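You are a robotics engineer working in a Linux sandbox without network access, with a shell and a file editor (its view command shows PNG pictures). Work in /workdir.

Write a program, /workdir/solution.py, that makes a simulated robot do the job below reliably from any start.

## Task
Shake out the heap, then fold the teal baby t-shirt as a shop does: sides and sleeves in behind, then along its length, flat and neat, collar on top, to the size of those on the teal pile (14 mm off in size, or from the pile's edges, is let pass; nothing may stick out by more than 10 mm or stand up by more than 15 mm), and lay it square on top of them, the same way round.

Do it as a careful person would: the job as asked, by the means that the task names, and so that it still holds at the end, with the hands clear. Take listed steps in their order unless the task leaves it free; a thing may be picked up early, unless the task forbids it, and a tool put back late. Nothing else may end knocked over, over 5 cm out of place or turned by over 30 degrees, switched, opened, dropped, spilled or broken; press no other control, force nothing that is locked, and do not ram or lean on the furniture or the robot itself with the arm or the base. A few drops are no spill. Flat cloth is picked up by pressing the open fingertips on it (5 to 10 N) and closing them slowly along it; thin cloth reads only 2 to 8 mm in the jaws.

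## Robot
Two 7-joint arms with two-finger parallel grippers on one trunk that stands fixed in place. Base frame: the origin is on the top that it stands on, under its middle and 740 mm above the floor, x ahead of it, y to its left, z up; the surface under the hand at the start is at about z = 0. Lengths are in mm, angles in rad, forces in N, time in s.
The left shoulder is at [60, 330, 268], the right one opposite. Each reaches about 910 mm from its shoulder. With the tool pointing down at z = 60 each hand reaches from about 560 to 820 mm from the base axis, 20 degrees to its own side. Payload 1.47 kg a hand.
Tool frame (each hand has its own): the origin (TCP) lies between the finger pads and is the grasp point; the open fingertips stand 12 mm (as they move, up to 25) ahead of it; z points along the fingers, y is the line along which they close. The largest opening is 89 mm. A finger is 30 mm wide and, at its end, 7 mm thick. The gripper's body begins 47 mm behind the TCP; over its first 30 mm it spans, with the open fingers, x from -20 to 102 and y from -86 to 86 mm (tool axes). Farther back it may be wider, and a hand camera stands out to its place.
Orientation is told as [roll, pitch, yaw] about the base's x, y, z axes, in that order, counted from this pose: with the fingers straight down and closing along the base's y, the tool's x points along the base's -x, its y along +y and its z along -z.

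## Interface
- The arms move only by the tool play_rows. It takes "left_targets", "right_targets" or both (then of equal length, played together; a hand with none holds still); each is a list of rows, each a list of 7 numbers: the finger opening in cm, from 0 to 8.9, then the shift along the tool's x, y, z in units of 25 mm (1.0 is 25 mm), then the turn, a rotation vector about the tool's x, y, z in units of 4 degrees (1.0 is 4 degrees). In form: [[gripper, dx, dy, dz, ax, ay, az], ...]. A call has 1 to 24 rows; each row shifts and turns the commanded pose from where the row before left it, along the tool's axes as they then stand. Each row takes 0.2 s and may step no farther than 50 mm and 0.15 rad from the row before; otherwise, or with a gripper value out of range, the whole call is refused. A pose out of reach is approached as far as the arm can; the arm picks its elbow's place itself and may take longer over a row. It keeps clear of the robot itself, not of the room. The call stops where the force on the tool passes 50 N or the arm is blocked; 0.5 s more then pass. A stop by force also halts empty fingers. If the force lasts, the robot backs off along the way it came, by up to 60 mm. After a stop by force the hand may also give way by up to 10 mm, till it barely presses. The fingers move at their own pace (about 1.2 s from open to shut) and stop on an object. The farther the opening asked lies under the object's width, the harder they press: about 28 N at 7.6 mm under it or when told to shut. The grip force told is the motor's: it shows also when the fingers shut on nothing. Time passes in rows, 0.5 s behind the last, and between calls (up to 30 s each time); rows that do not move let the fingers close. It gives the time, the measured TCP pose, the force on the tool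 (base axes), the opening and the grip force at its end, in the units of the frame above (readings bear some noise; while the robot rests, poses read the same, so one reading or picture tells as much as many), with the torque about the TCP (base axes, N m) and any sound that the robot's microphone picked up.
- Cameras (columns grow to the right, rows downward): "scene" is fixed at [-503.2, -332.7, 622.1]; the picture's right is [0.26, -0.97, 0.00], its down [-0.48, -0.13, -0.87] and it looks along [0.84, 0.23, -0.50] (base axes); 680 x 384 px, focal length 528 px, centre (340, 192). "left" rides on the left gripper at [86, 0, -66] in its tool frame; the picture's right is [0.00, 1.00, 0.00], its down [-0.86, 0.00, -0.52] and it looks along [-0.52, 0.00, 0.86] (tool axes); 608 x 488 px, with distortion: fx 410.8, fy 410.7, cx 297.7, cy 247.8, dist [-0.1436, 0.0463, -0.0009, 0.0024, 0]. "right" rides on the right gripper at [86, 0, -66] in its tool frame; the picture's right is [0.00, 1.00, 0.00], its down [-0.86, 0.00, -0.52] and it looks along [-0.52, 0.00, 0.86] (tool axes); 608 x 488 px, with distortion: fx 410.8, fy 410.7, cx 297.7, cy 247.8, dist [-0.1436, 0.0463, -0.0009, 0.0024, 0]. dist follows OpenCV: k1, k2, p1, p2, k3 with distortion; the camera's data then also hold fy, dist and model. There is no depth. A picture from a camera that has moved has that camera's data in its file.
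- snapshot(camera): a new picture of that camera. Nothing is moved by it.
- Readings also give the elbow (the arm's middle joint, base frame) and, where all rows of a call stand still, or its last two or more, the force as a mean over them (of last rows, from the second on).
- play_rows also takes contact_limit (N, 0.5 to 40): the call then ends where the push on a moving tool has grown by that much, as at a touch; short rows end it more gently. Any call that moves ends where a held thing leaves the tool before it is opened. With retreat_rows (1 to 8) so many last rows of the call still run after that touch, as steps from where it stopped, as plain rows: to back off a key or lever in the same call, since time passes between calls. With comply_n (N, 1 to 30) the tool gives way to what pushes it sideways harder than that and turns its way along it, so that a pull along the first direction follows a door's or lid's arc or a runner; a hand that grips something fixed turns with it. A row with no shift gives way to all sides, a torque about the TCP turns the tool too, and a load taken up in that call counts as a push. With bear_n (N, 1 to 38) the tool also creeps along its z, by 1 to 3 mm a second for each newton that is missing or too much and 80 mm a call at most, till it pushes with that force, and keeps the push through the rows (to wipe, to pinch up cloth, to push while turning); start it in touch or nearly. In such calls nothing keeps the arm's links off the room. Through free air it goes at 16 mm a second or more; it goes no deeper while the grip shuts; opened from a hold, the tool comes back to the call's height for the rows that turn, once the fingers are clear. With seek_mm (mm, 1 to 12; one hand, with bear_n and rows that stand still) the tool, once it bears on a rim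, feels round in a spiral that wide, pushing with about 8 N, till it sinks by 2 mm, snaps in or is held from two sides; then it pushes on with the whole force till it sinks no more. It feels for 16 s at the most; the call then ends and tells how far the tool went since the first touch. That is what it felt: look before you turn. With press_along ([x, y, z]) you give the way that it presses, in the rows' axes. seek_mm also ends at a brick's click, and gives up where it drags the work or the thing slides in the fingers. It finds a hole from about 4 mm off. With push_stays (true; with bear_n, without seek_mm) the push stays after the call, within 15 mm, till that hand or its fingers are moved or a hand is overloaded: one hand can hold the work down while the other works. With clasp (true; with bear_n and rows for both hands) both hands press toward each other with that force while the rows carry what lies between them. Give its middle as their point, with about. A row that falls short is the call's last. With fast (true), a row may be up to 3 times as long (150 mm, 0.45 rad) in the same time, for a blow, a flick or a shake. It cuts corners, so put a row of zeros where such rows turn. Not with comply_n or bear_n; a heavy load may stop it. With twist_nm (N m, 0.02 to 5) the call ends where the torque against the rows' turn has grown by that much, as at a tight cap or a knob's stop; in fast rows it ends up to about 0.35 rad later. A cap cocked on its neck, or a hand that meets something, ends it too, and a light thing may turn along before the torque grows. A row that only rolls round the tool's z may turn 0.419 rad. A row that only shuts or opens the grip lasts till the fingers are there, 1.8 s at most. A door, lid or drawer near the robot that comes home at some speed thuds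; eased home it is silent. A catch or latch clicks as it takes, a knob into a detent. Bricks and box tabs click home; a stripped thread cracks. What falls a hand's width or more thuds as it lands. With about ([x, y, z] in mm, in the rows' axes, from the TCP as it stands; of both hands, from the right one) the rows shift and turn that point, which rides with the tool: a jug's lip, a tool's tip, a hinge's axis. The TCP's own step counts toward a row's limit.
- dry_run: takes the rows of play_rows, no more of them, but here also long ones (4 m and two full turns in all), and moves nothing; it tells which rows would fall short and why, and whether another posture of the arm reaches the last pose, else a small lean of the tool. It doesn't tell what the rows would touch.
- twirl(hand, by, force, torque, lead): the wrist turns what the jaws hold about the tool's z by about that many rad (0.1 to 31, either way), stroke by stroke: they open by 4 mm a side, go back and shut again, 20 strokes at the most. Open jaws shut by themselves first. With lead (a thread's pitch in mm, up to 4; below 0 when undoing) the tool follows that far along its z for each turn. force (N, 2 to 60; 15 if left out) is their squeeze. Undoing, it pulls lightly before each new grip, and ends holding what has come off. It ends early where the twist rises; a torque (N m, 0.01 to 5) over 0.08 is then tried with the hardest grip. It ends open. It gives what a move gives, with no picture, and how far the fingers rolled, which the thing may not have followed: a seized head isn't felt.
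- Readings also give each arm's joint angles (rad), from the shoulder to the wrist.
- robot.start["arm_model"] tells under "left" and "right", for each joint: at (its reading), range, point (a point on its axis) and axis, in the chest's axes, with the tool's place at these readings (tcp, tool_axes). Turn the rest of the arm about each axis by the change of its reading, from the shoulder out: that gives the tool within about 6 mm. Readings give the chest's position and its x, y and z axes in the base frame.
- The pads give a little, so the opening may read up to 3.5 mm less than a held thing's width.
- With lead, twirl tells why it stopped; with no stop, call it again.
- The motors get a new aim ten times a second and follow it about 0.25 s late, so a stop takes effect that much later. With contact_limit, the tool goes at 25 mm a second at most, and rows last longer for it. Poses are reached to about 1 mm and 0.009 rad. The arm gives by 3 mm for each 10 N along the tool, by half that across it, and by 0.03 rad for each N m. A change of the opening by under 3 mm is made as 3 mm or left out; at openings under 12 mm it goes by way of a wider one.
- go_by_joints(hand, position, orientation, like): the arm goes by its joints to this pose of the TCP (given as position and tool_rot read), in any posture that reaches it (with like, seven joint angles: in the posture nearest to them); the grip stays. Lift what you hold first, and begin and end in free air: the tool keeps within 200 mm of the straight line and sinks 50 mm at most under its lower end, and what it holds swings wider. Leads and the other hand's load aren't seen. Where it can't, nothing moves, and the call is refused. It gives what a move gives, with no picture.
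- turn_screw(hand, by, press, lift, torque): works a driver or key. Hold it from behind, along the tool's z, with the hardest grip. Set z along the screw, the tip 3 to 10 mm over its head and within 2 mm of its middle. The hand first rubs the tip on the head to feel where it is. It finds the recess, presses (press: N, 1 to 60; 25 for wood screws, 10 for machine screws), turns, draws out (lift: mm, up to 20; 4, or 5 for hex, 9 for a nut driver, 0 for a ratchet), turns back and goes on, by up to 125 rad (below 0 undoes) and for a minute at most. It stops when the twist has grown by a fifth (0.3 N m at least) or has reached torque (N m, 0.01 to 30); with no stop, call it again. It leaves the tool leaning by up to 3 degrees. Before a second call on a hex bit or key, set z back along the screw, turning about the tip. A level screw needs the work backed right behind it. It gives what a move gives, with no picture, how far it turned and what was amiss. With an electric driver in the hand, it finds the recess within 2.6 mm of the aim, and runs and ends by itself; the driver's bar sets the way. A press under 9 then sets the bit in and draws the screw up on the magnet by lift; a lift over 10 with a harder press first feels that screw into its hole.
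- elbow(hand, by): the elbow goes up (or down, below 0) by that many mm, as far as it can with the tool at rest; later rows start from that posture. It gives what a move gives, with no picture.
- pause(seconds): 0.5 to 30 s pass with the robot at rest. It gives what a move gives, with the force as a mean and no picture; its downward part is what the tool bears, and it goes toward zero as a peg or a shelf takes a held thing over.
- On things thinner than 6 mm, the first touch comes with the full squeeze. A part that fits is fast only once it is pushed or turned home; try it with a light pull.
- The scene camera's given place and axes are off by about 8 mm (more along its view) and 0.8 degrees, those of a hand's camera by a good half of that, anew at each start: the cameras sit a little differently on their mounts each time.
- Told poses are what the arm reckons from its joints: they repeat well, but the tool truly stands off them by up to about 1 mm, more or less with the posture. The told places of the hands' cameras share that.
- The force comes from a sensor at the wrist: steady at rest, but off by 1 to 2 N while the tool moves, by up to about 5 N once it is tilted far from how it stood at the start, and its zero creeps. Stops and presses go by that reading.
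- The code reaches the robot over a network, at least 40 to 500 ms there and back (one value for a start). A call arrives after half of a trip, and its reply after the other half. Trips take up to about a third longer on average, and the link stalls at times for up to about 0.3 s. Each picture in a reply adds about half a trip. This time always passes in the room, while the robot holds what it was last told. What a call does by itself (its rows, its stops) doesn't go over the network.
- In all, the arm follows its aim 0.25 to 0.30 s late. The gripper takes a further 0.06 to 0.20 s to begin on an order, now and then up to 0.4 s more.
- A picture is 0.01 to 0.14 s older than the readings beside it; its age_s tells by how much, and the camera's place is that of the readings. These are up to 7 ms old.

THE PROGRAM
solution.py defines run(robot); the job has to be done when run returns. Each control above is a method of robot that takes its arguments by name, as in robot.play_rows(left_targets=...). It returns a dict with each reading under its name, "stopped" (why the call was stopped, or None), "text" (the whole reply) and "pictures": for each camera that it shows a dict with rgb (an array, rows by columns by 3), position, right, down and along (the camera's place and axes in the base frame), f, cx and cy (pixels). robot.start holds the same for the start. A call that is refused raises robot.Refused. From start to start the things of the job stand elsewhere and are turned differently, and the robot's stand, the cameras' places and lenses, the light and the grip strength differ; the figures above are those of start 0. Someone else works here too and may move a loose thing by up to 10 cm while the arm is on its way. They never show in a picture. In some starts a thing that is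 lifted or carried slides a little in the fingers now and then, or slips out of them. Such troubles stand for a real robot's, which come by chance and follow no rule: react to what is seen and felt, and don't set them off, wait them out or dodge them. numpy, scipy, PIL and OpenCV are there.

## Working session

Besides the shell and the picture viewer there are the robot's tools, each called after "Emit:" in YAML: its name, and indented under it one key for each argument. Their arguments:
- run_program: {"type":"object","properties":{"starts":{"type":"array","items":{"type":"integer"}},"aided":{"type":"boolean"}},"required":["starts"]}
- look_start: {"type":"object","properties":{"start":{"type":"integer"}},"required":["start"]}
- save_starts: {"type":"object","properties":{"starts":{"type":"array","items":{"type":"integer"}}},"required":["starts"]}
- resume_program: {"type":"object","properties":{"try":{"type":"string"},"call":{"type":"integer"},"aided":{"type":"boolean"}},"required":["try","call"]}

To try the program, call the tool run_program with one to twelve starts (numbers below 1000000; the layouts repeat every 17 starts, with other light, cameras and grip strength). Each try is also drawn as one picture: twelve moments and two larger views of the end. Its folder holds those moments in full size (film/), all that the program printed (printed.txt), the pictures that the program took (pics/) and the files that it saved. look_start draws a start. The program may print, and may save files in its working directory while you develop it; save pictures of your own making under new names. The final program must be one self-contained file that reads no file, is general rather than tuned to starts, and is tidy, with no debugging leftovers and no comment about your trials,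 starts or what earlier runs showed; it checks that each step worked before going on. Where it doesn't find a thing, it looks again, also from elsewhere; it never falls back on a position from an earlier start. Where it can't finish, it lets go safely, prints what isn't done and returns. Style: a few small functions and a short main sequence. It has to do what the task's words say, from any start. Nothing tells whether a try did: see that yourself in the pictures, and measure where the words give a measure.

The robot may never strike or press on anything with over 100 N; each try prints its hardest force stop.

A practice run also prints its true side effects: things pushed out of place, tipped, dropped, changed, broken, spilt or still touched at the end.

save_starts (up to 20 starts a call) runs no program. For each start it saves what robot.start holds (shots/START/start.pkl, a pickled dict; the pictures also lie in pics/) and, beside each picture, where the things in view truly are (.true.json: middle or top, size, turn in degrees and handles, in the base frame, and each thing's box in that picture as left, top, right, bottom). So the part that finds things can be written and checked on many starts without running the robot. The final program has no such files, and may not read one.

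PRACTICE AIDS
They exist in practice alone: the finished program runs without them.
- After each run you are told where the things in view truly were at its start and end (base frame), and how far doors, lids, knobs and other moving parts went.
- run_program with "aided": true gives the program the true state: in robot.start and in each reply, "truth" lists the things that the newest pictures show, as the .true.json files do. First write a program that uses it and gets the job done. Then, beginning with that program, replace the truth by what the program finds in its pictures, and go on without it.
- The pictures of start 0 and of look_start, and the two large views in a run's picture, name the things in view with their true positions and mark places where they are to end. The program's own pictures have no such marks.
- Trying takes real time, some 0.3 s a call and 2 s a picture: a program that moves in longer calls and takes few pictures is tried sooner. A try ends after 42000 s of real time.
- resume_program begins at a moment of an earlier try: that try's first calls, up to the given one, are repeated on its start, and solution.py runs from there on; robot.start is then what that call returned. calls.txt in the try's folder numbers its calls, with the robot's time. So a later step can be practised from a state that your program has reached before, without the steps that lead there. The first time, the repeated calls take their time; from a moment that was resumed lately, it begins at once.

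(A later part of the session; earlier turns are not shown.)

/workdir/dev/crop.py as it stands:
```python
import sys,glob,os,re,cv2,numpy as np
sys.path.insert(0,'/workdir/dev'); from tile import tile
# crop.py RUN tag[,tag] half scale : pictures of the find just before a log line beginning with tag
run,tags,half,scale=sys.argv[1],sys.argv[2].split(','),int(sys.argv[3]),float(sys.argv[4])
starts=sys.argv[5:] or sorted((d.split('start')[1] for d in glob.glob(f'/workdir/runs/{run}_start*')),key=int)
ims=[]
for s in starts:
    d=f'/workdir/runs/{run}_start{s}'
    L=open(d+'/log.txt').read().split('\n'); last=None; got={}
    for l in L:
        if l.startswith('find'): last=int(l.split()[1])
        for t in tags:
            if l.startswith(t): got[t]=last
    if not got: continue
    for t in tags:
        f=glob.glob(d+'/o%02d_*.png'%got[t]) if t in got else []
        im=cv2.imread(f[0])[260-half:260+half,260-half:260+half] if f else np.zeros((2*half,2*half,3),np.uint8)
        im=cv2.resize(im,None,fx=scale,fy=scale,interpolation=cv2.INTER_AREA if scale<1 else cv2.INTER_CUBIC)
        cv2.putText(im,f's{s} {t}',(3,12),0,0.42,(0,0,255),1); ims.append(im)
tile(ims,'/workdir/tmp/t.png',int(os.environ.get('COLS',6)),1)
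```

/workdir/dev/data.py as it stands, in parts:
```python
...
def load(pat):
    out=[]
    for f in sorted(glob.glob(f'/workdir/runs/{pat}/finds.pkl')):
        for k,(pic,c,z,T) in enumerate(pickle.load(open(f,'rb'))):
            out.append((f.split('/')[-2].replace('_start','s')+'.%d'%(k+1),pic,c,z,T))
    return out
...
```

View /workdir/tmp/t.png

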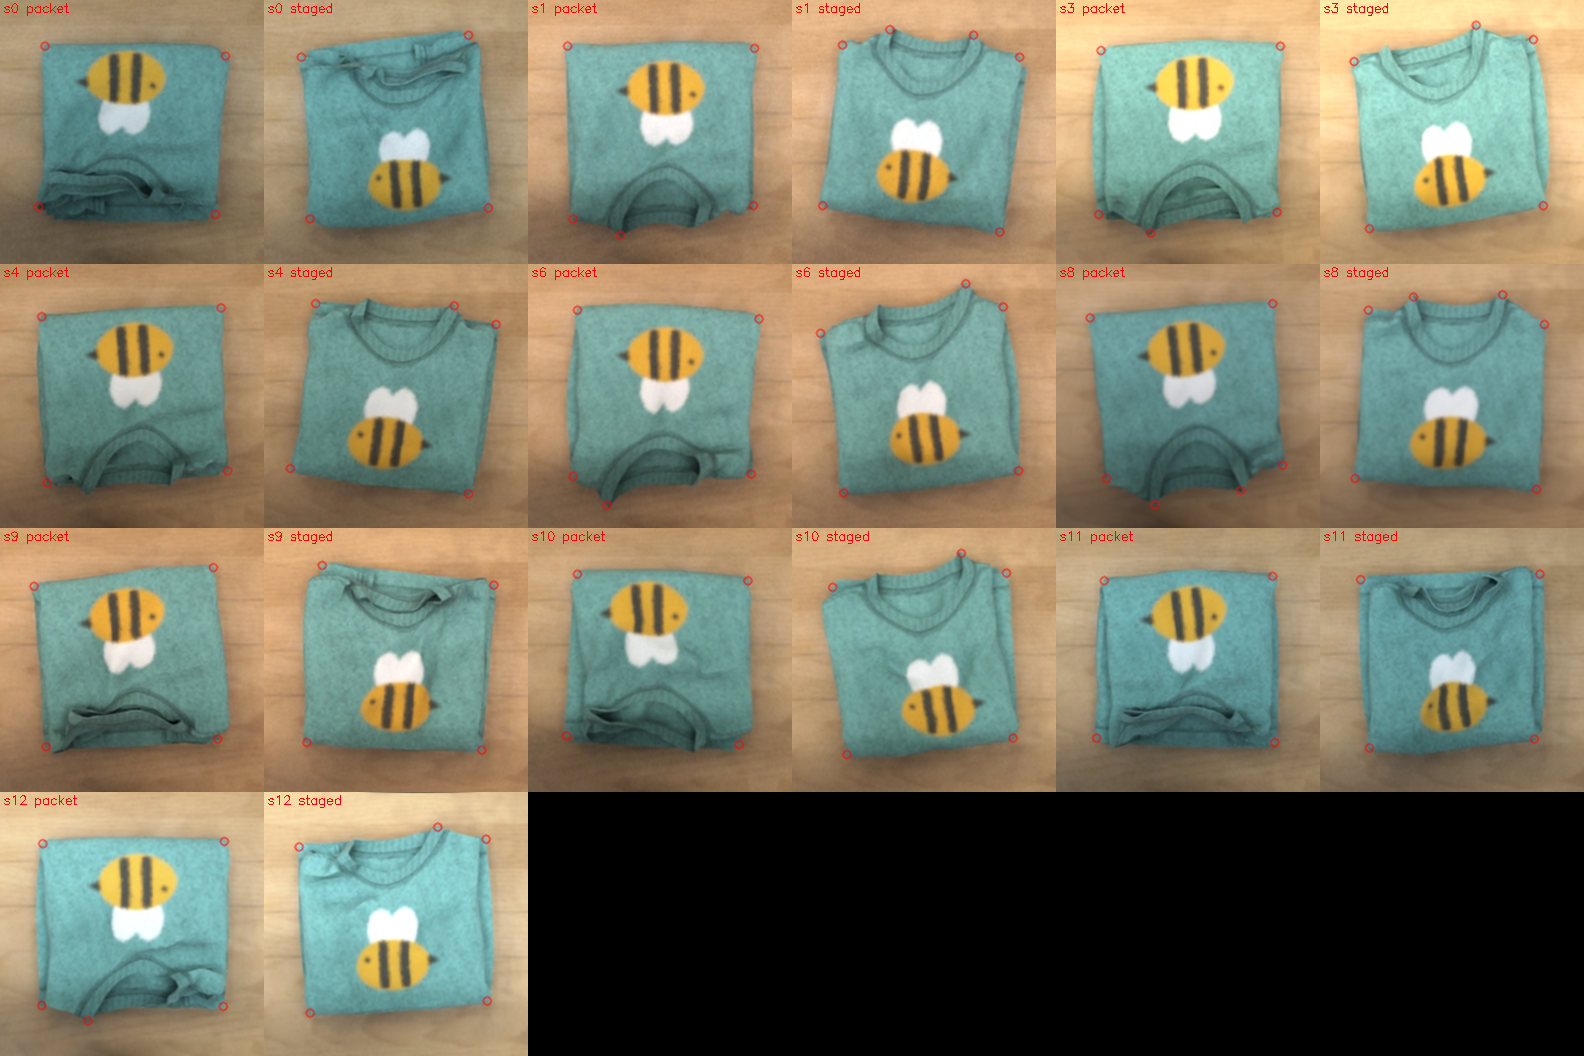

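```bash
cd /workdir; for s in 0 1 3 4 6 8 9 10 11 12; do echo "== s$s $(grep WAY runs/032_start$s/log.txt | tr '\n' ' ') $(head -1 runs/032_start$s/log.txt | grep -o "'lean': [0-9]*")"; awk '/^strip/{n++} n==2' runs/032_start$s/log.txt | awk '/^packet/{exit} {print}' | grep -E "mv t|truth" | tail -9 | grep -v "328, 180" | cut -c1-230; done; COLS=6 python3 dev/crop.py 032 FLAT,strip 220 0.6
```

```text
== s0 WAY tip WAY tips WAY tips WAY collar WAY hem  'lean': 9
  mv t=314.9 real=1075 l cmd[390, 58, 109, 268, 9, 0, 34] got[394, 57, 134] yaw-92 w33.6 F[0, 0, 0] r cmd[385, -70, 109, 88, 9, 0, 34] got[388, -70, 133] yaw87 w34.0 F[0, -1, -1] 
  mv t=318.9 real=1100 l cmd[373, 59, 1, 268, 9, 0, 0] got[380, 57, 29] yaw-92 w5.5 F[1, 0, 7] r cmd[368, -69, 1, 88, 9, 0, 0] got[373, -69, 28] yaw87 w4.8 F[2, -1, 6] 
  mv t=322.2 real=1144 l cmd[155, 68, 20, 268, 0, 0, 0] got[155, 67, 45] yaw-92 w4.4 F[0, -1, 2] r cmd[150, -60, 20, 88, 0, 0, 0] got[149, -60, 45] yaw87 w3.9 F[1, 0, 0] 
  mv t=324.9 real=1178 l cmd[129, 69, 130, 268, 0, 0, 24] got[128, 69, 155] yaw-92 w23.7 F[-1, 0, 0] r cmd[124, -59, 130, 88, 0, 0, 24] got[123, -60, 155] yaw87 w23.9 F[1, 0, -1] 
  mv t=326.8 real=1183 l cmd[129, 69, 245, 268, 0, 0, 24] got[129, 68, 270] yaw-92 w23.7 F[-1, 0, 0] r cmd[124, -59, 415, 88, 0, 0, 24] got[123, -59, 439] yaw87 w23.9 F[0, 0, 0] 
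   truth [[130, -42, 24], [120, 37, 15], [187, 23, 5], [204, 9, 9]] [154, 17, 26] 0.28 top 39.0 corners [[114, 81, 10], [113, -74, 9], [264, -74, 17], [269, 81, 19]]
== s1 WAY tip WAY tips WAY collar  'lean': 9
  mv t=261.6 real=805 l cmd[384, 59, 109, 271, 9, 0, 34] got[388, 60, 134] yaw-89 w33.9 F[0, 0, 0] r cmd[385, -69, 109, 91, 9, 0, 34] got[389, -68, 134] yaw91 w33.6 F[0, 0, 0] 
  mv t=265.6 real=833 l cmd[367, 59, 1, 271, 9, 0, 0] got[373, 58, 29] yaw-89 w5.1 F[2, 1, 8] r cmd[368, -69, 1, 91, 9, 0, 0] got[374, -68, 29] yaw90 w4.8 F[2, 0, 8] 
  mv t=269.0 real=893 l cmd[150, 57, 20, 271, 0, 0, 0] got[149, 57, 45] yaw-89 w4.0 F[1, 0, 2] r cmd[151, -71, 20, 91, 0, 0, 0] got[151, -71, 44] yaw90 w4.5 F[0, 1, 1] 
  mv t=271.4 real=924 l cmd[124, 57, 130, 271, 0, 0, 24] got[124, 57, 155] yaw-89 w24.0 F[0, 0, 0] r cmd[125, -71, 130, 91, 0, 0, 24] got[125, -71, 155] yaw91 w24.3 F[0, 0, 0] 
  mv t=273.6 real=928 l cmd[124, 57, 245, 271, 0, 0, 24] got[124, 57, 270] yaw-89 w24.0 F[0, 0, 0] r cmd[125, -71, 415, 91, 0, 0, 24] got[125, -71, 440] yaw90 w24.3 F[1, 0, 0] 
   truth [[123, -51, 9], [122, 37, 10], [170, -32, 9], [174, 19, 9]] [105, -8, 5] 0.3 top 32.0 corners [[118, 75, 9], [119, -94, 9], [267, -92, 12], [266, 77, 17]]
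== s3 WAY tip WAY tips WAY collar WAY hem  'lean': 0
  mv t=275.0 real=965 l cmd[385, 65, 106, 270, 0, 0, 34] got[386, 64, 131] yaw-90 w33.6 F[0, 0, 0] r cmd[385, -63, 106, 90, 0, 0, 34] got[385, -63, 131] yaw90 w33.6 F[0, 0, 0] 
  mv t=279.1 real=993 l cmd[368, 65, 0, 270, 0, 0, 0] got[371, 63, 29] yaw-90 w5.3 F[1, 0, 8] r cmd[368, -63, 0, 90, 0, 0, 0] got[371, -62, 29] yaw90 w3.9 F[2, 0, 8] 
  mv t=282.1 real=1034 l cmd[150, 65, 20, 270, 0, 0, 0] got[150, 65, 44] yaw-90 w4.5 F[1, 0, 1] r cmd[150, -63, 20, 90, 0, 0, 0] got[150, -63, 45] yaw90 w2.0 F[0, 0, 1] 
  mv t=284.6 real=1062 l cmd[124, 65, 130, 270, 0, 0, 24] got[124, 66, 155] yaw-90 w23.5 F[0, 1, 0] r cmd[124, -63, 130, 90, 0, 0, 24] got[124, -63, 155] yaw90 w24.1 F[0, 0, 0] 
  mv t=286.4 real=1074 l cmd[124, 65, 245, 270, 0, 0, 24] got[124, 65, 270] yaw-90 w23.5 F[0, 1, 0] r cmd[124, -63, 415, 90, 0, 0, 24] got[124, -64, 440] yaw90 w24.1 F[0, 0, 0] 
   truth [[116, -36, 10], [121, 53, 15], [171, 36, 5], [202, 3, 5]] [117, -6, 18] 0.29 top 35.0 corners [[114, 86, 11], [113, -79, 2], [267, -81, 16], [262, 84, 2]]
== s4 WAY tip WAY tips WAY collar  'lean': 9
  mv t=244.6 real=735 l cmd[378, 72, 109, 274, 9, 1, 34] got[381, 71, 134] yaw-86 w33.6 F[0, 0, 1] r cmd[386, -56, 109, 94, 9, 1, 34] got[389, -56, 133] yaw94 w33.6 F[0, 0, 0] 
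  mv t=248.4 real=758 l cmd[361, 71, 1, 274, 9, 1, 0] got[365, 70, 29] yaw-86 w5.8 F[1, 0, 7] r cmd[369, -57, 1, 94, 9, 1, 0] got[375, -56, 29] yaw94 w4.8 F[1, -1, 8] 
  mv t=251.8 real=807 l cmd[145, 56, 20, 274, 0, 0, 0] got[144, 56, 44] yaw-86 w3.8 F[1, -1, 1] r cmd[153, -72, 20, 94, 0, 0, 0] got[153, -71, 44] yaw94 w3.8 F[1, 0, 1] 
  mv t=254.1 real=836 l cmd[119, 54, 130, 274, 0, 0, 24] got[118, 55, 155] yaw-86 w24.0 F[0, 0, 0] r cmd[127, -73, 130, 94, 0, 0, 24] got[127, -73, 155] yaw94 w24.0 F[0, 0, 0] 
  mv t=255.9 real=840 l cmd[119, 54, 415, 274, 0, 0, 24] got[118, 54, 439] yaw-86 w24.0 F[0, 0, 0] r cmd[127, -73, 245, 94, 0, 0, 24] got[128, -73, 270] yaw94 w24.0 F[0, 0, 0] 
   truth [[116, -50, 12], [112, 33, 13], [164, -37, 8], [166, 12, 9]] [107, -9, 8] 0.29 top 34.0 corners [[105, 70, 10], [116, -98, 6], [266, -89, 21], [262, 75, 10]]
== s6 WAY tip WAY tips WAY collar WAY hem  'lean': 0
  mv t=269.1 real=909 l cmd[388, 61, 106, 267, 0, 0, 34] got[388, 61, 130] yaw-93 w33.6 F[0, 0, 0] r cmd[382, -67, 106, 87, 0, 0, 34] got[383, -67, 131] yaw87 w33.6 F[0, 0, 0] 
  mv t=273.0 real=932 l cmd[371, 62, 0, 267, 0, 0, 0] got[374, 60, 29] yaw-93 w5.6 F[2, 0, 8] r cmd[365, -66, 0, 87, 0, 0, 0] got[368, -65, 29] yaw87 w2.8 F[2, 0, 7] 
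  mv t=275.5 real=966 r cmd[365, -66, -1, 87, 0, 0, 0] got[369, -65, 29] yaw87 w2.8 F[1, 0, 10] 
  mv t=277.9 real=1005 r cmd[365, -66, -2, 87, 0, 0, 0] got[370, -64, 29] yaw87 w4.4 F[2, -1, 12] 
  mv t=281.2 real=1050 l cmd[155, 72, 20, 267, 0, 0, 0] got[155, 72, 45] yaw-93 w4.8 F[0, 0, 1] r cmd[149, -56, 20, 87, 0, 0, 0] got[149, -55, 44] yaw87 w3.6 F[0, 1, 1] 
  mv t=283.5 real=1078 l cmd[129, 73, 130, 267, 0, 0, 24] got[128, 73, 155] yaw-93 w24.0 F[0, 0, 0] r cmd[123, -55, 130, 87, 0, 0, 24] got[122, -55, 155] yaw87 w23.6 F[0, 1, 0] 
  mv t=285.3 real=1085 l cmd[129, 73, 245, 267, 0, 0, 24] got[129, 74, 270] yaw-93 w24.0 F[0, 0, 0] r cmd[123, -55, 415, 87, 0, 0, 24] got[123, -55, 439] yaw87 w23.6 F[-1, 0, 0] 
   truth [[126, -41, 17], [129, 50, 14], [191, 61, 9], [181, 19, 12]] [112, 11, 10] 0.29 top 43.0 corners [[118, 81, 18], [121, -80, 10], [264, -81, 13], [272, 81, 9]]
== s8 WAY tip WAY tips WAY collar  'lean': 9
  mv t=267.8 real=794 l cmd[380, 63, 109, 272, 9, 0, 34] got[385, 62, 134] yaw-88 w33.5 F[0, 0, 0] r cmd[385, -65, 109, 92, 9, 0, 34] got[389, -65, 134] yaw92 w33.5 F[0, 0, 0] 
  mv t=272.3 real=845 l cmd[363, 62, 1, 272, 9, 0, 0] got[368, 61, 29] yaw-88 w4.4 F[1, 0, 6] r cmd[368, -66, 1, 92, 9, 0, 0] got[373, -65, 29] yaw92 w4.8 F[2, -1, 8] 
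  mv t=275.6 real=922 l cmd[145, 55, 20, 272, 0, 0, 0] got[146, 54, 45] yaw-88 w4.4 F[0, 0, 2] r cmd[150, -73, 20, 92, 0, 0, 0] got[150, -74, 45] yaw92 w3.6 F[0, 0, 2] 
  mv t=278.1 real=953 l cmd[119, 54, 130, 272, 0, 0, 24] got[120, 54, 155] yaw-88 w24.4 F[0, 0, 0] r cmd[124, -74, 130, 92, 0, 0, 24] got[123, -75, 155] yaw92 w23.7 F[0, 0, 0] 
  mv t=279.9 real=963 l cmd[119, 54, 415, 272, 0, 0, 24] got[120, 54, 440] yaw-88 w24.4 F[0, 0, 0] r cmd[124, -74, 245, 92, 0, 0, 24] got[123, -75, 270] yaw92 w23.7 F[0, 0, 0] 
   truth [[114, -63, 21], [116, 18, 9], [165, -38, 6], [161, 13, 11]] [100, -17, 12] 0.28 top 40.0 corners [[106, 66, 7], [119, -98, 10], [266, -86, 23], [256, 78, 13]]
== s9 WAY tip WAY tips WAY collar WAY hem  'lean': 0
  mv t=285.6 real=912 l cmd[386, 69, 106, 272, 0, 0, 34] got[386, 68, 130] yaw-88 w34.0 F[1, 0, 0] r cmd[391, -59, 106, 92, 0, 0, 34] got[391, -60, 130] yaw92 w34.0 F[0, 0, 0] 
  mv t=289.4 real=937 l cmd[369, 68, 0, 272, 0, 0, 0] got[371, 66, 29] yaw-88 w6.1 F[2, 0, 7] r cmd[374, -60, 0, 92, 0, 0, 0] got[377, -59, 29] yaw92 w4.8 F[2, 0, 8] 
  mv t=292.6 real=978 l cmd[147, 59, 20, 272, 0, 0, 0] got[147, 58, 45] yaw-88 w4.8 F[0, 0, 1] r cmd[152, -69, 20, 92, 0, 0, 0] got[152, -68, 44] yaw92 w4.0 F[0, 0, 1] 
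  mv t=295.6 real=1011 l cmd[121, 58, 130, 272, 0, 0, 24] got[122, 58, 155] yaw-88 w23.5 F[0, 0, 0] r cmd[126, -70, 130, 92, 0, 0, 24] got[127, -70, 155] yaw92 w23.9 F[0, 0, 0] 
  mv t=297.6 real=1013 l cmd[121, 58, 415, 272, 0, 0, 24] got[122, 58, 440] yaw-88 w23.5 F[0, 0, 0] r cmd[126, -70, 245, 92, 0, 0, 24] got[127, -70, 270] yaw92 w23.9 F[0, 0, 0] 
   truth [[122, -47, 12], [122, 29, 9], [169, -32, 13], [190, 5, 9]] [150, -8, 27] 0.28 top 54.0 corners [[112, 73, 10], [120, -86, 11], [277, -78, 18], [255, 82, 24]]
== s10 WAY tip WAY tips WAY collar WAY hem  'lean': 9
  mv t=286.4 real=929 l cmd[390, 61, 109, 269, 9, 0, 34] got[395, 61, 135] yaw-91 w33.4 F[0, 0, 0] r cmd[389, -67, 109, 89, 9, 0, 34] got[393, -66, 134] yaw89 w33.8 F[0, 0, 0] 
  mv t=290.6 real=957 l cmd[373, 62, 1, 269, 9, 0, 0] got[378, 61, 28] yaw-91 w5.3 F[-1, -1, 6] r cmd[372, -66, 1, 89, 9, 0, 0] got[376, -66, 28] yaw89 w4.2 F[0, 0, 5] 
  mv t=294.2 real=1008 l cmd[152, 64, 20, 269, 0, 0, 0] got[152, 64, 44] yaw-91 w3.4 F[0, -1, 1] r cmd[150, -64, 20, 89, 0, 0, 0] got[150, -64, 45] yaw89 w3.4 F[0, 1, 0] 
  mv t=296.9 real=1038 l cmd[126, 64, 130, 269, 0, 0, 24] got[126, 64, 155] yaw-91 w23.6 F[0, 0, 0] r cmd[124, -64, 130, 89, 0, 0, 24] got[124, -63, 155] yaw89 w24.3 F[0, 0, 0] 
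  mv t=298.9 real=1042 l cmd[126, 64, 245, 269, 0, 0, 24] got[126, 64, 270] yaw-91 w23.6 F[0, 0, 0] r cmd[124, -64, 415, 89, 0, 0, 24] got[124, -64, 440] yaw89 w24.3 F[0, 0, -1] 
   truth [[116, -47, 16], [128, 33, 10], [208, 48, 9], [190, 6, 18]] [131, 2, 30] 0.28 top 47.0 corners [[110, -69, 11], [265, -83, 11], [274, 72, 14], [123, 86, 9]]
== s11 WAY tip WAY tips WAY collar WAY hem  'lean': 9
  mv t=277.3 real=881 l cmd[388, 64, 109, 272, 9, 0, 34] got[392, 64, 134] yaw-88 w33.6 F[0, 0, 1] r cmd[392, -64, 109, 92, 9, 0, 34] got[395, -64, 133] yaw92 w33.6 F[0, 0, 0] 
  mv t=281.2 real=905 l cmd[371, 63, 1, 272, 9, 0, 0] got[376, 62, 29] yaw-88 w6.0 F[1, 0, 7] r cmd[375, -65, 1, 92, 9, 0, 0] got[380, -64, 28] yaw92 w4.8 F[1, -1, 6] 
  mv t=284.6 real=953 l cmd[148, 56, 20, 272, 0, 0, 0] got[147, 56, 44] yaw-88 w4.8 F[0, -1, 2] r cmd[152, -71, 20, 92, 0, 0, 0] got[152, -72, 45] yaw92 w3.2 F[1, 1, 1] 
  mv t=287.6 real=980 l cmd[122, 56, 130, 272, 0, 0, 24] got[122, 55, 155] yaw-88 w23.9 F[0, 0, 1] r cmd[126, -72, 130, 92, 0, 0, 24] got[125, -73, 155] yaw92 w24.4 F[0, 0, 0] 
  mv t=289.4 real=982 l cmd[122, 56, 415, 272, 0, 0, 24] got[122, 56, 439] yaw-88 w23.9 F[0, 0, 1] r cmd[126, -72, 245, 92, 0, 0, 24] got[126, -72, 271] yaw92 w24.4 F[0, 0, 0] 
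   truth [[124, -54, 19], [125, 36, 14], [191, 42, 10], [216, -10, 13]] [156, -5, 35] 0.27 top 47.0 corners [[120, 81, 6], [117, -85, 8], [272, -81, 8], [266, 71, 19]]
== s12 WAY tip WAY tips WAY collar  'lean': 0
  mv t=238.5 real=757 l cmd[376, 64, 106, 270, 0, 0, 34] got[376, 64, 130] yaw-91 w33.6 F[0, 0, 0] r cmd[375, -64, 106, 90, 0, 0, 34] got[375, -64, 130] yaw90 w34.0 F[0, 0, 0] 
  mv t=242.4 real=786 l cmd[359, 64, 0, 270, 0, 0, 0] got[362, 62, 28] yaw-90 w6.9 F[2, 0, 7] r cmd[358, -64, 0, 90, 0, 0, 0] got[361, -63, 29] yaw90 w6.0 F[3, 1, 7] 
  mv t=245.5 real=833 l cmd[151, 66, 20, 270, 0, 0, 0] got[150, 66, 45] yaw-91 w6.0 F[1, -1, 1] r cmd[150, -62, 20, 90, 0, 0, 0] got[149, -62, 45] yaw90 w4.3 F[0, 1, 2] 
  mv t=247.8 real=861 l cmd[125, 66, 130, 270, 0, 0, 24] got[125, 66, 155] yaw-91 w23.9 F[0, 0, 0] r cmd[124, -62, 130, 90, 0, 0, 24] got[123, -62, 155] yaw90 w23.7 F[1, 0, 0] 
  mv t=249.7 real=865 l cmd[125, 66, 245, 270, 0, 0, 24] got[124, 66, 270] yaw-90 w23.9 F[0, 0, 0] r cmd[124, -62, 415, 90, 0, 0, 24] got[123, -62, 440] yaw90 w23.7 F[0, 0, 0] 
   truth [[115, -48, 11], [122, 47, 10], [166, 0, 5], [166, 19, 15]] [114, 0, 10] 0.29 top 41.0 corners [[116, 83, 4], [113, -84, 10], [268, -85, 10], [264, 79, 16]]
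```

View /workdir/tmp/t.png

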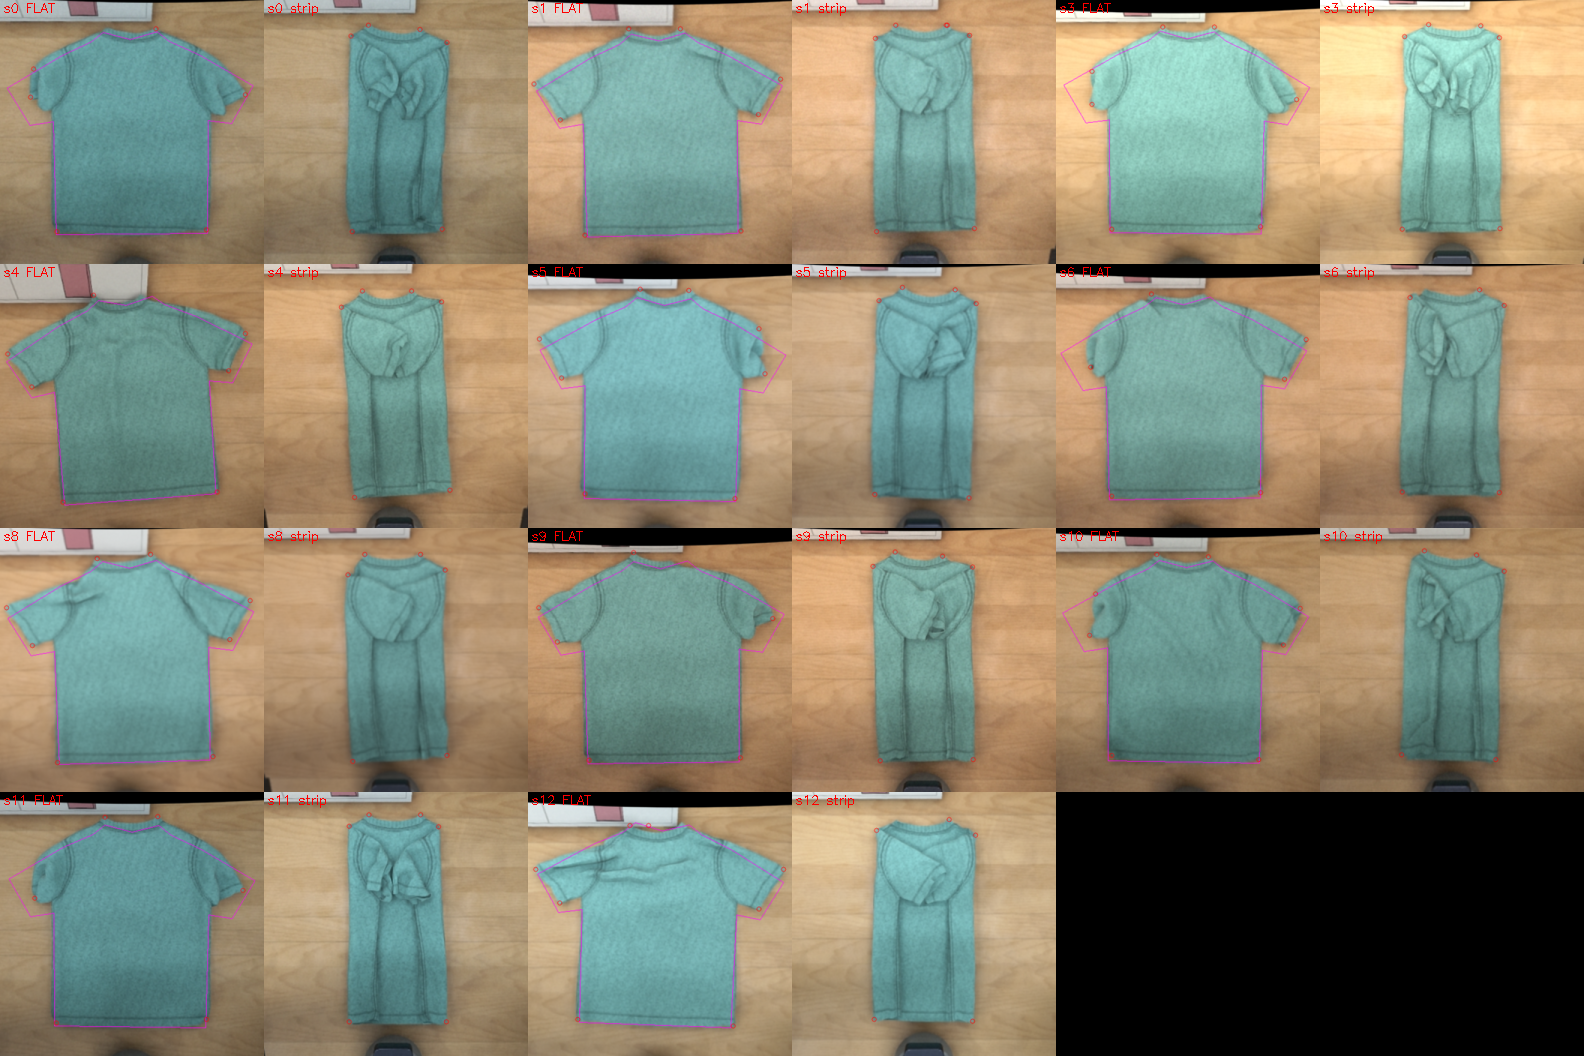

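```bash
cd /workdir; cat tmp/chk.py; python3 - <<'E'
import json,glob,numpy as np
for s in range(17):
    T=[]
    for f in glob.glob(f'shots/{s}/pics/*.true.json'):
        T+=json.load(open(f))['things']
    p=sorted({(t['centre'][2],tuple(t['centre'][:2]),t['yaw']+90) for t in T if t['name'].startswith('folded')},reverse=True)
    o={t['name']:(t['centre'][:2],t.get('yaw')) for t in T if 'basket' in t['name'] or 'leaflet' in t['name']}
    print(s,p, round(float(np.hypot(p[0][1][0]-60,p[0][1][1]+330))) if p else '', o)
E
cat dev/mock.py
```

```text
import runpy,pickle,numpy as np,os,glob
os.chdir('/workdir/tmp/mock')
G=runpy.run_path('/workdir/solution.py')
g=G['run'].__globals__; globals().update(G)
V.update(nip_lean=14,hang=128,end_lean=38,over=10)
class Stop(Exception): pass
for s in [0,1,3,4,5,6,7,8,9,10,11,12]:
  for el in (20,38):
    V['end_lean']=el
    d=pickle.load(open(f'/workdir/runs/031_start{s}/cell.pkl','rb'))
    class R: start=pickle.load(open(f'/workdir/shots/{s}/start.pkl','rb'))
    import json
    t=[x for x in json.load(open(f'/workdir/shots/{s}/pics/000_right.true.json')) if x['name'].startswith('folded') and x['centre'][2]>20][0] if 0 else None
    j=json.load(open(f'/workdir/shots/{s}/pics/000_right.true.json')); j=j['things'] if isinstance(j,dict) else j
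    t=[x for x in j if x['name'].startswith('folded') and x['centre'][2]>20][0]
    c=Cell(R); c.room=d['room'].astype(float); c.spot=d['spot']; c.pile_at=d['pile_at']
    def stop(plan,least): raise Stop
    c.pinch=stop
    try: lay_on_pile(c,Frame(c.spot-[15,0],[1,0]),166,Frame(t['centre'][:2],direction(t['yaw']+90)),40)
    except (Stop,Setback) as e: pass
    h,tr=next(iter(c.best.items()))
    print(s,el,h,round(c.least),tr[0,3].round(),[round(reach_margin(h,p)) for p in tr],min(round(c.clearance(p)) for p in tr))
0 [(30.0, (245.0, -573.0), -9.0), (10.0, (253.0, -578.0), -11.0)] 305 {'box leaflet': ([537.0, 180.0], -90.0), 'small wicker basket': ([463.0, -350.0], -90.0), 'filler leaflet': ([537.0, -670.0], -90.0)}
1 [(30.0, (184.0, -528.0), 27.0), (10.0, (189.0, -517.0), 24.0)] 234 {'small wicker basket': ([463.0, -350.0], -90.0), 'box leaflet': ([537.0, 180.0], -90.0), 'filler leaflet': ([537.0, -670.0], -90.0)}
2 []  {'box leaflet': ([487.0, 430.0], -90.0), 'small wicker basket': ([413.0, -100.0], -90.0)}
3 [(30.0, (178.0, -530.0), -17.0), (10.0, (186.0, -537.0), -19.0)] 232 {'small wicker basket': ([463.0, -350.0], -90.0), 'filler leaflet': ([537.0, -670.0], -90.0), 'box leaflet': ([537.0, 180.0], -90.0)}
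4 [(30.0, (218.0, -594.0), -21.0), (10.0, (226.0, -598.0), -23.0)] 308 {'box leaflet': ([537.0, 180.0], -90.0), 'filler leaflet': ([537.0, -670.0], -90.0), 'small wicker basket': ([463.0, -350.0], -90.0)}
5 [(30.0, (179.0, -545.0), -28.0), (10.0, (187.0, -547.0), -30.0)] 246 {'filler leaflet': ([537.0, -670.0], -90.0), 'small wicker basket': ([463.0, -350.0], -90.0), 'box leaflet': ([537.0, 180.0], -90.0)}
6 [(30.0, (202.0, -480.0), -6.0), (10.0, (210.0, -483.0), -9.0)] 207 {'small wicker basket': ([463.0, -350.0], -90.0), 'box leaflet': ([537.0, 180.0], -90.0), 'filler leaflet': ([537.0, -670.0], -90.0)}
7 [(30.0, (167.0, -495.0), -19.0), (10.0, (175.0, -500.0), -22.0)] 197 {'filler leaflet': ([537.0, -670.0], -90.0), 'small wicker basket': ([463.0, -350.0], -90.0), 'box leaflet': ([537.0, 180.0], -90.0)}
8 [(30.0, (191.0, -510.0), 26.0), (10.0, (196.0, -498.0), 23.0)] 223 {'box leaflet': ([537.0, 180.0], -90.0), 'small wicker basket': ([463.0, -350.0], -90.0), 'filler leaflet': ([537.0, -670.0], -90.0)}
9 [(30.0, (222.0, -595.0), 26.0), (10.0, (227.0, -583.0), 23.0)] 311 {'box leaflet': ([537.0, 180.0], -90.0), 'filler leaflet': ([537.0, -670.0], -90.0), 'small wicker basket': ([463.0, -350.0], -90.0)}
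10 [(30.0, (182.0, -533.0), -4.0), (10.0, (191.0, -534.0), -7.0)] 237 {'filler leaflet': ([537.0, -670.0], -90.0), 'box leaflet': ([537.0, 180.0], -90.0), 'small wicker basket': ([463.0, -350.0], -90.0)}
11 [(30.0, (227.0, -591.0), -12.0), (10.0, (235.0, -597.0), -15.0)] 310 {'box leaflet': ([537.0, 180.0], -90.0), 'filler leaflet': ([537.0, -670.0], -90.0), 'small wicker basket': ([463.0, -350.0], -90.0)}
12 [(30.0, (193.0, -559.0), -8.0), (10.0, (201.0, -564.0), -11.0)] 265 {'box leaflet': ([537.0, 180.0], -90.0), 'filler leaflet': ([537.0, -670.0], -90.0), 'small wicker basket': ([463.0, -350.0], -90.0)}
13 []  {'filler leaflet': ([537.0, -670.0], -90.0), 'small wicker basket': ([463.0, -350.0], -90.0), 'box leaflet': ([537.0, 180.0], -90.0)}
14 [(30.0, (212.0, -564.0), -2.0), (10.0, (220.0, -564.0), -4.0)] 279 {'filler leaflet': ([537.0, -670.0], -90.0), 'small wicker basket': ([463.0, -350.0], -90.0), 'box leaflet': ([537.0, 180.0], -90.0)}
15 [(30.0, (201.0, -534.0), 1.0), (10.0, (209.0, -531.0), -2.0)] 248 {'small wicker basket': ([463.0, -350.0], -90.0), 'box leaflet': ([537.0, 180.0], -90.0), 'filler leaflet': ([537.0, -670.0], -90.0)}
16 [(30.0, (233.0, -581.0), 37.0), (10.0, (235.0, -574.0), 34.0)] 305 {'small wicker basket': ([463.0, -350.0], -90.0), 'filler leaflet': ([537.0, -670.0], -90.0), 'box leaflet': ([537.0, 180.0], -90.0)}
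"""Kinematic stand-in that replays saved pictures: python3 mock.py <survey run> <picture files...>"""
import sys,os,glob,pickle,json,runpy,cv2,numpy as np
from scipy.spatial.transform import Rotation as Ro
os.makedirs('/workdir/tmp/mock',exist_ok=True); os.chdir('/workdir/tmp/mock')
def loadpic(f):
    j=json.load(open(f[:-4]+'.json')); p={k:(np.array(v) if isinstance(v,list) else v) for k,v in j.items()}
    p['rgb']=cv2.imread(f)[...,::-1]; return p
def pics(run): return [f for f in sorted(glob.glob(f'/workdir/runs/{run}/pics/*.png')) if not os.path.basename(f).startswith('000')]
D=np.diag([-1.,1,-1])
class Robot:
    class Refused(Exception): pass
    def __init__(s,start,files):
        s.start=pickle.load(open(f'/workdir/shots/{start}/start.pkl','rb')); s.r={k:v for k,v in s.start.items() if k!='pictures'}; s.files=files; s.r['stopped']=None; s.r['text']=''
    def snapshot(s,camera):
        f=s.files.pop(0) if len(s.files)>1 and camera!="scene" else s.files[0]
        return dict(pictures={camera:loadpic(f)})
    def elbow(s,hand,by): return dict(s.r)
    def go_by_joints(s,hand,position,orientation,like):
        s.r[hand+'_position']=list(position); s.r[hand+'_tool_rot']=list(orientation); s.r['stopped']=None; s.r['time_s']+=2; return dict(s.r)
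    def pause(s,seconds): return dict(s.r)
    def play_rows(s,fast=False,contact_limit=None,bear_n=None,**t):
        s.r['stopped']=None
        for k,rows in t.items():
            h=k[:-8]; p=np.array(s.r[h+'_position'],float); R=Ro.from_euler('xyz',s.r[h+'_tool_rot']).as_matrix()@D
            assert 1<=len(rows)<=24
            for w,*v in rows:
                v=np.array(v); m=3 if fast else 1
                assert 0<=w<=8.9 and np.linalg.norm(v[:3])*25<=50*m and np.radians(4*np.linalg.norm(v[3:]))<=0.15*m,(w,v)
                p=p+R@v[:3]*25; R=R@Ro.from_rotvec(v[3:]*4,degrees=True).as_matrix()
            s.r[h+'_position']=p.tolist(); s.r[h+'_tool_rot']=Ro.from_matrix(R@D).as_euler('xyz').tolist(); s.r[h+'_gripper_width']=max(4,w*10)
        if contact_limit: s.r['stopped']='touch, as was asked'
        s.r['time_s']+=0.2*len(rows)+0.7
        return dict(s.r)
if __name__=='__main__':
    files=[]
    for a in sys.argv[2:]:
        run,idx=a.split(':'); P=pics(run)
        for i in idx.split(','):
            files+=P[int(i.split('~')[0]):int(i.split('~')[1])] if '~' in i else [P[int(i)]]
    G=runpy.run_path('/workdir/solution.py'); g=G['run'].__globals__; fs=g['fold_sides']
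    if os.environ.get('SIDE'): g['fold_sides']=lambda c,cl,f,w,side: fs(c,cl,f,w,1)
    G['run'](Robot(int(sys.argv[1]),files))
```

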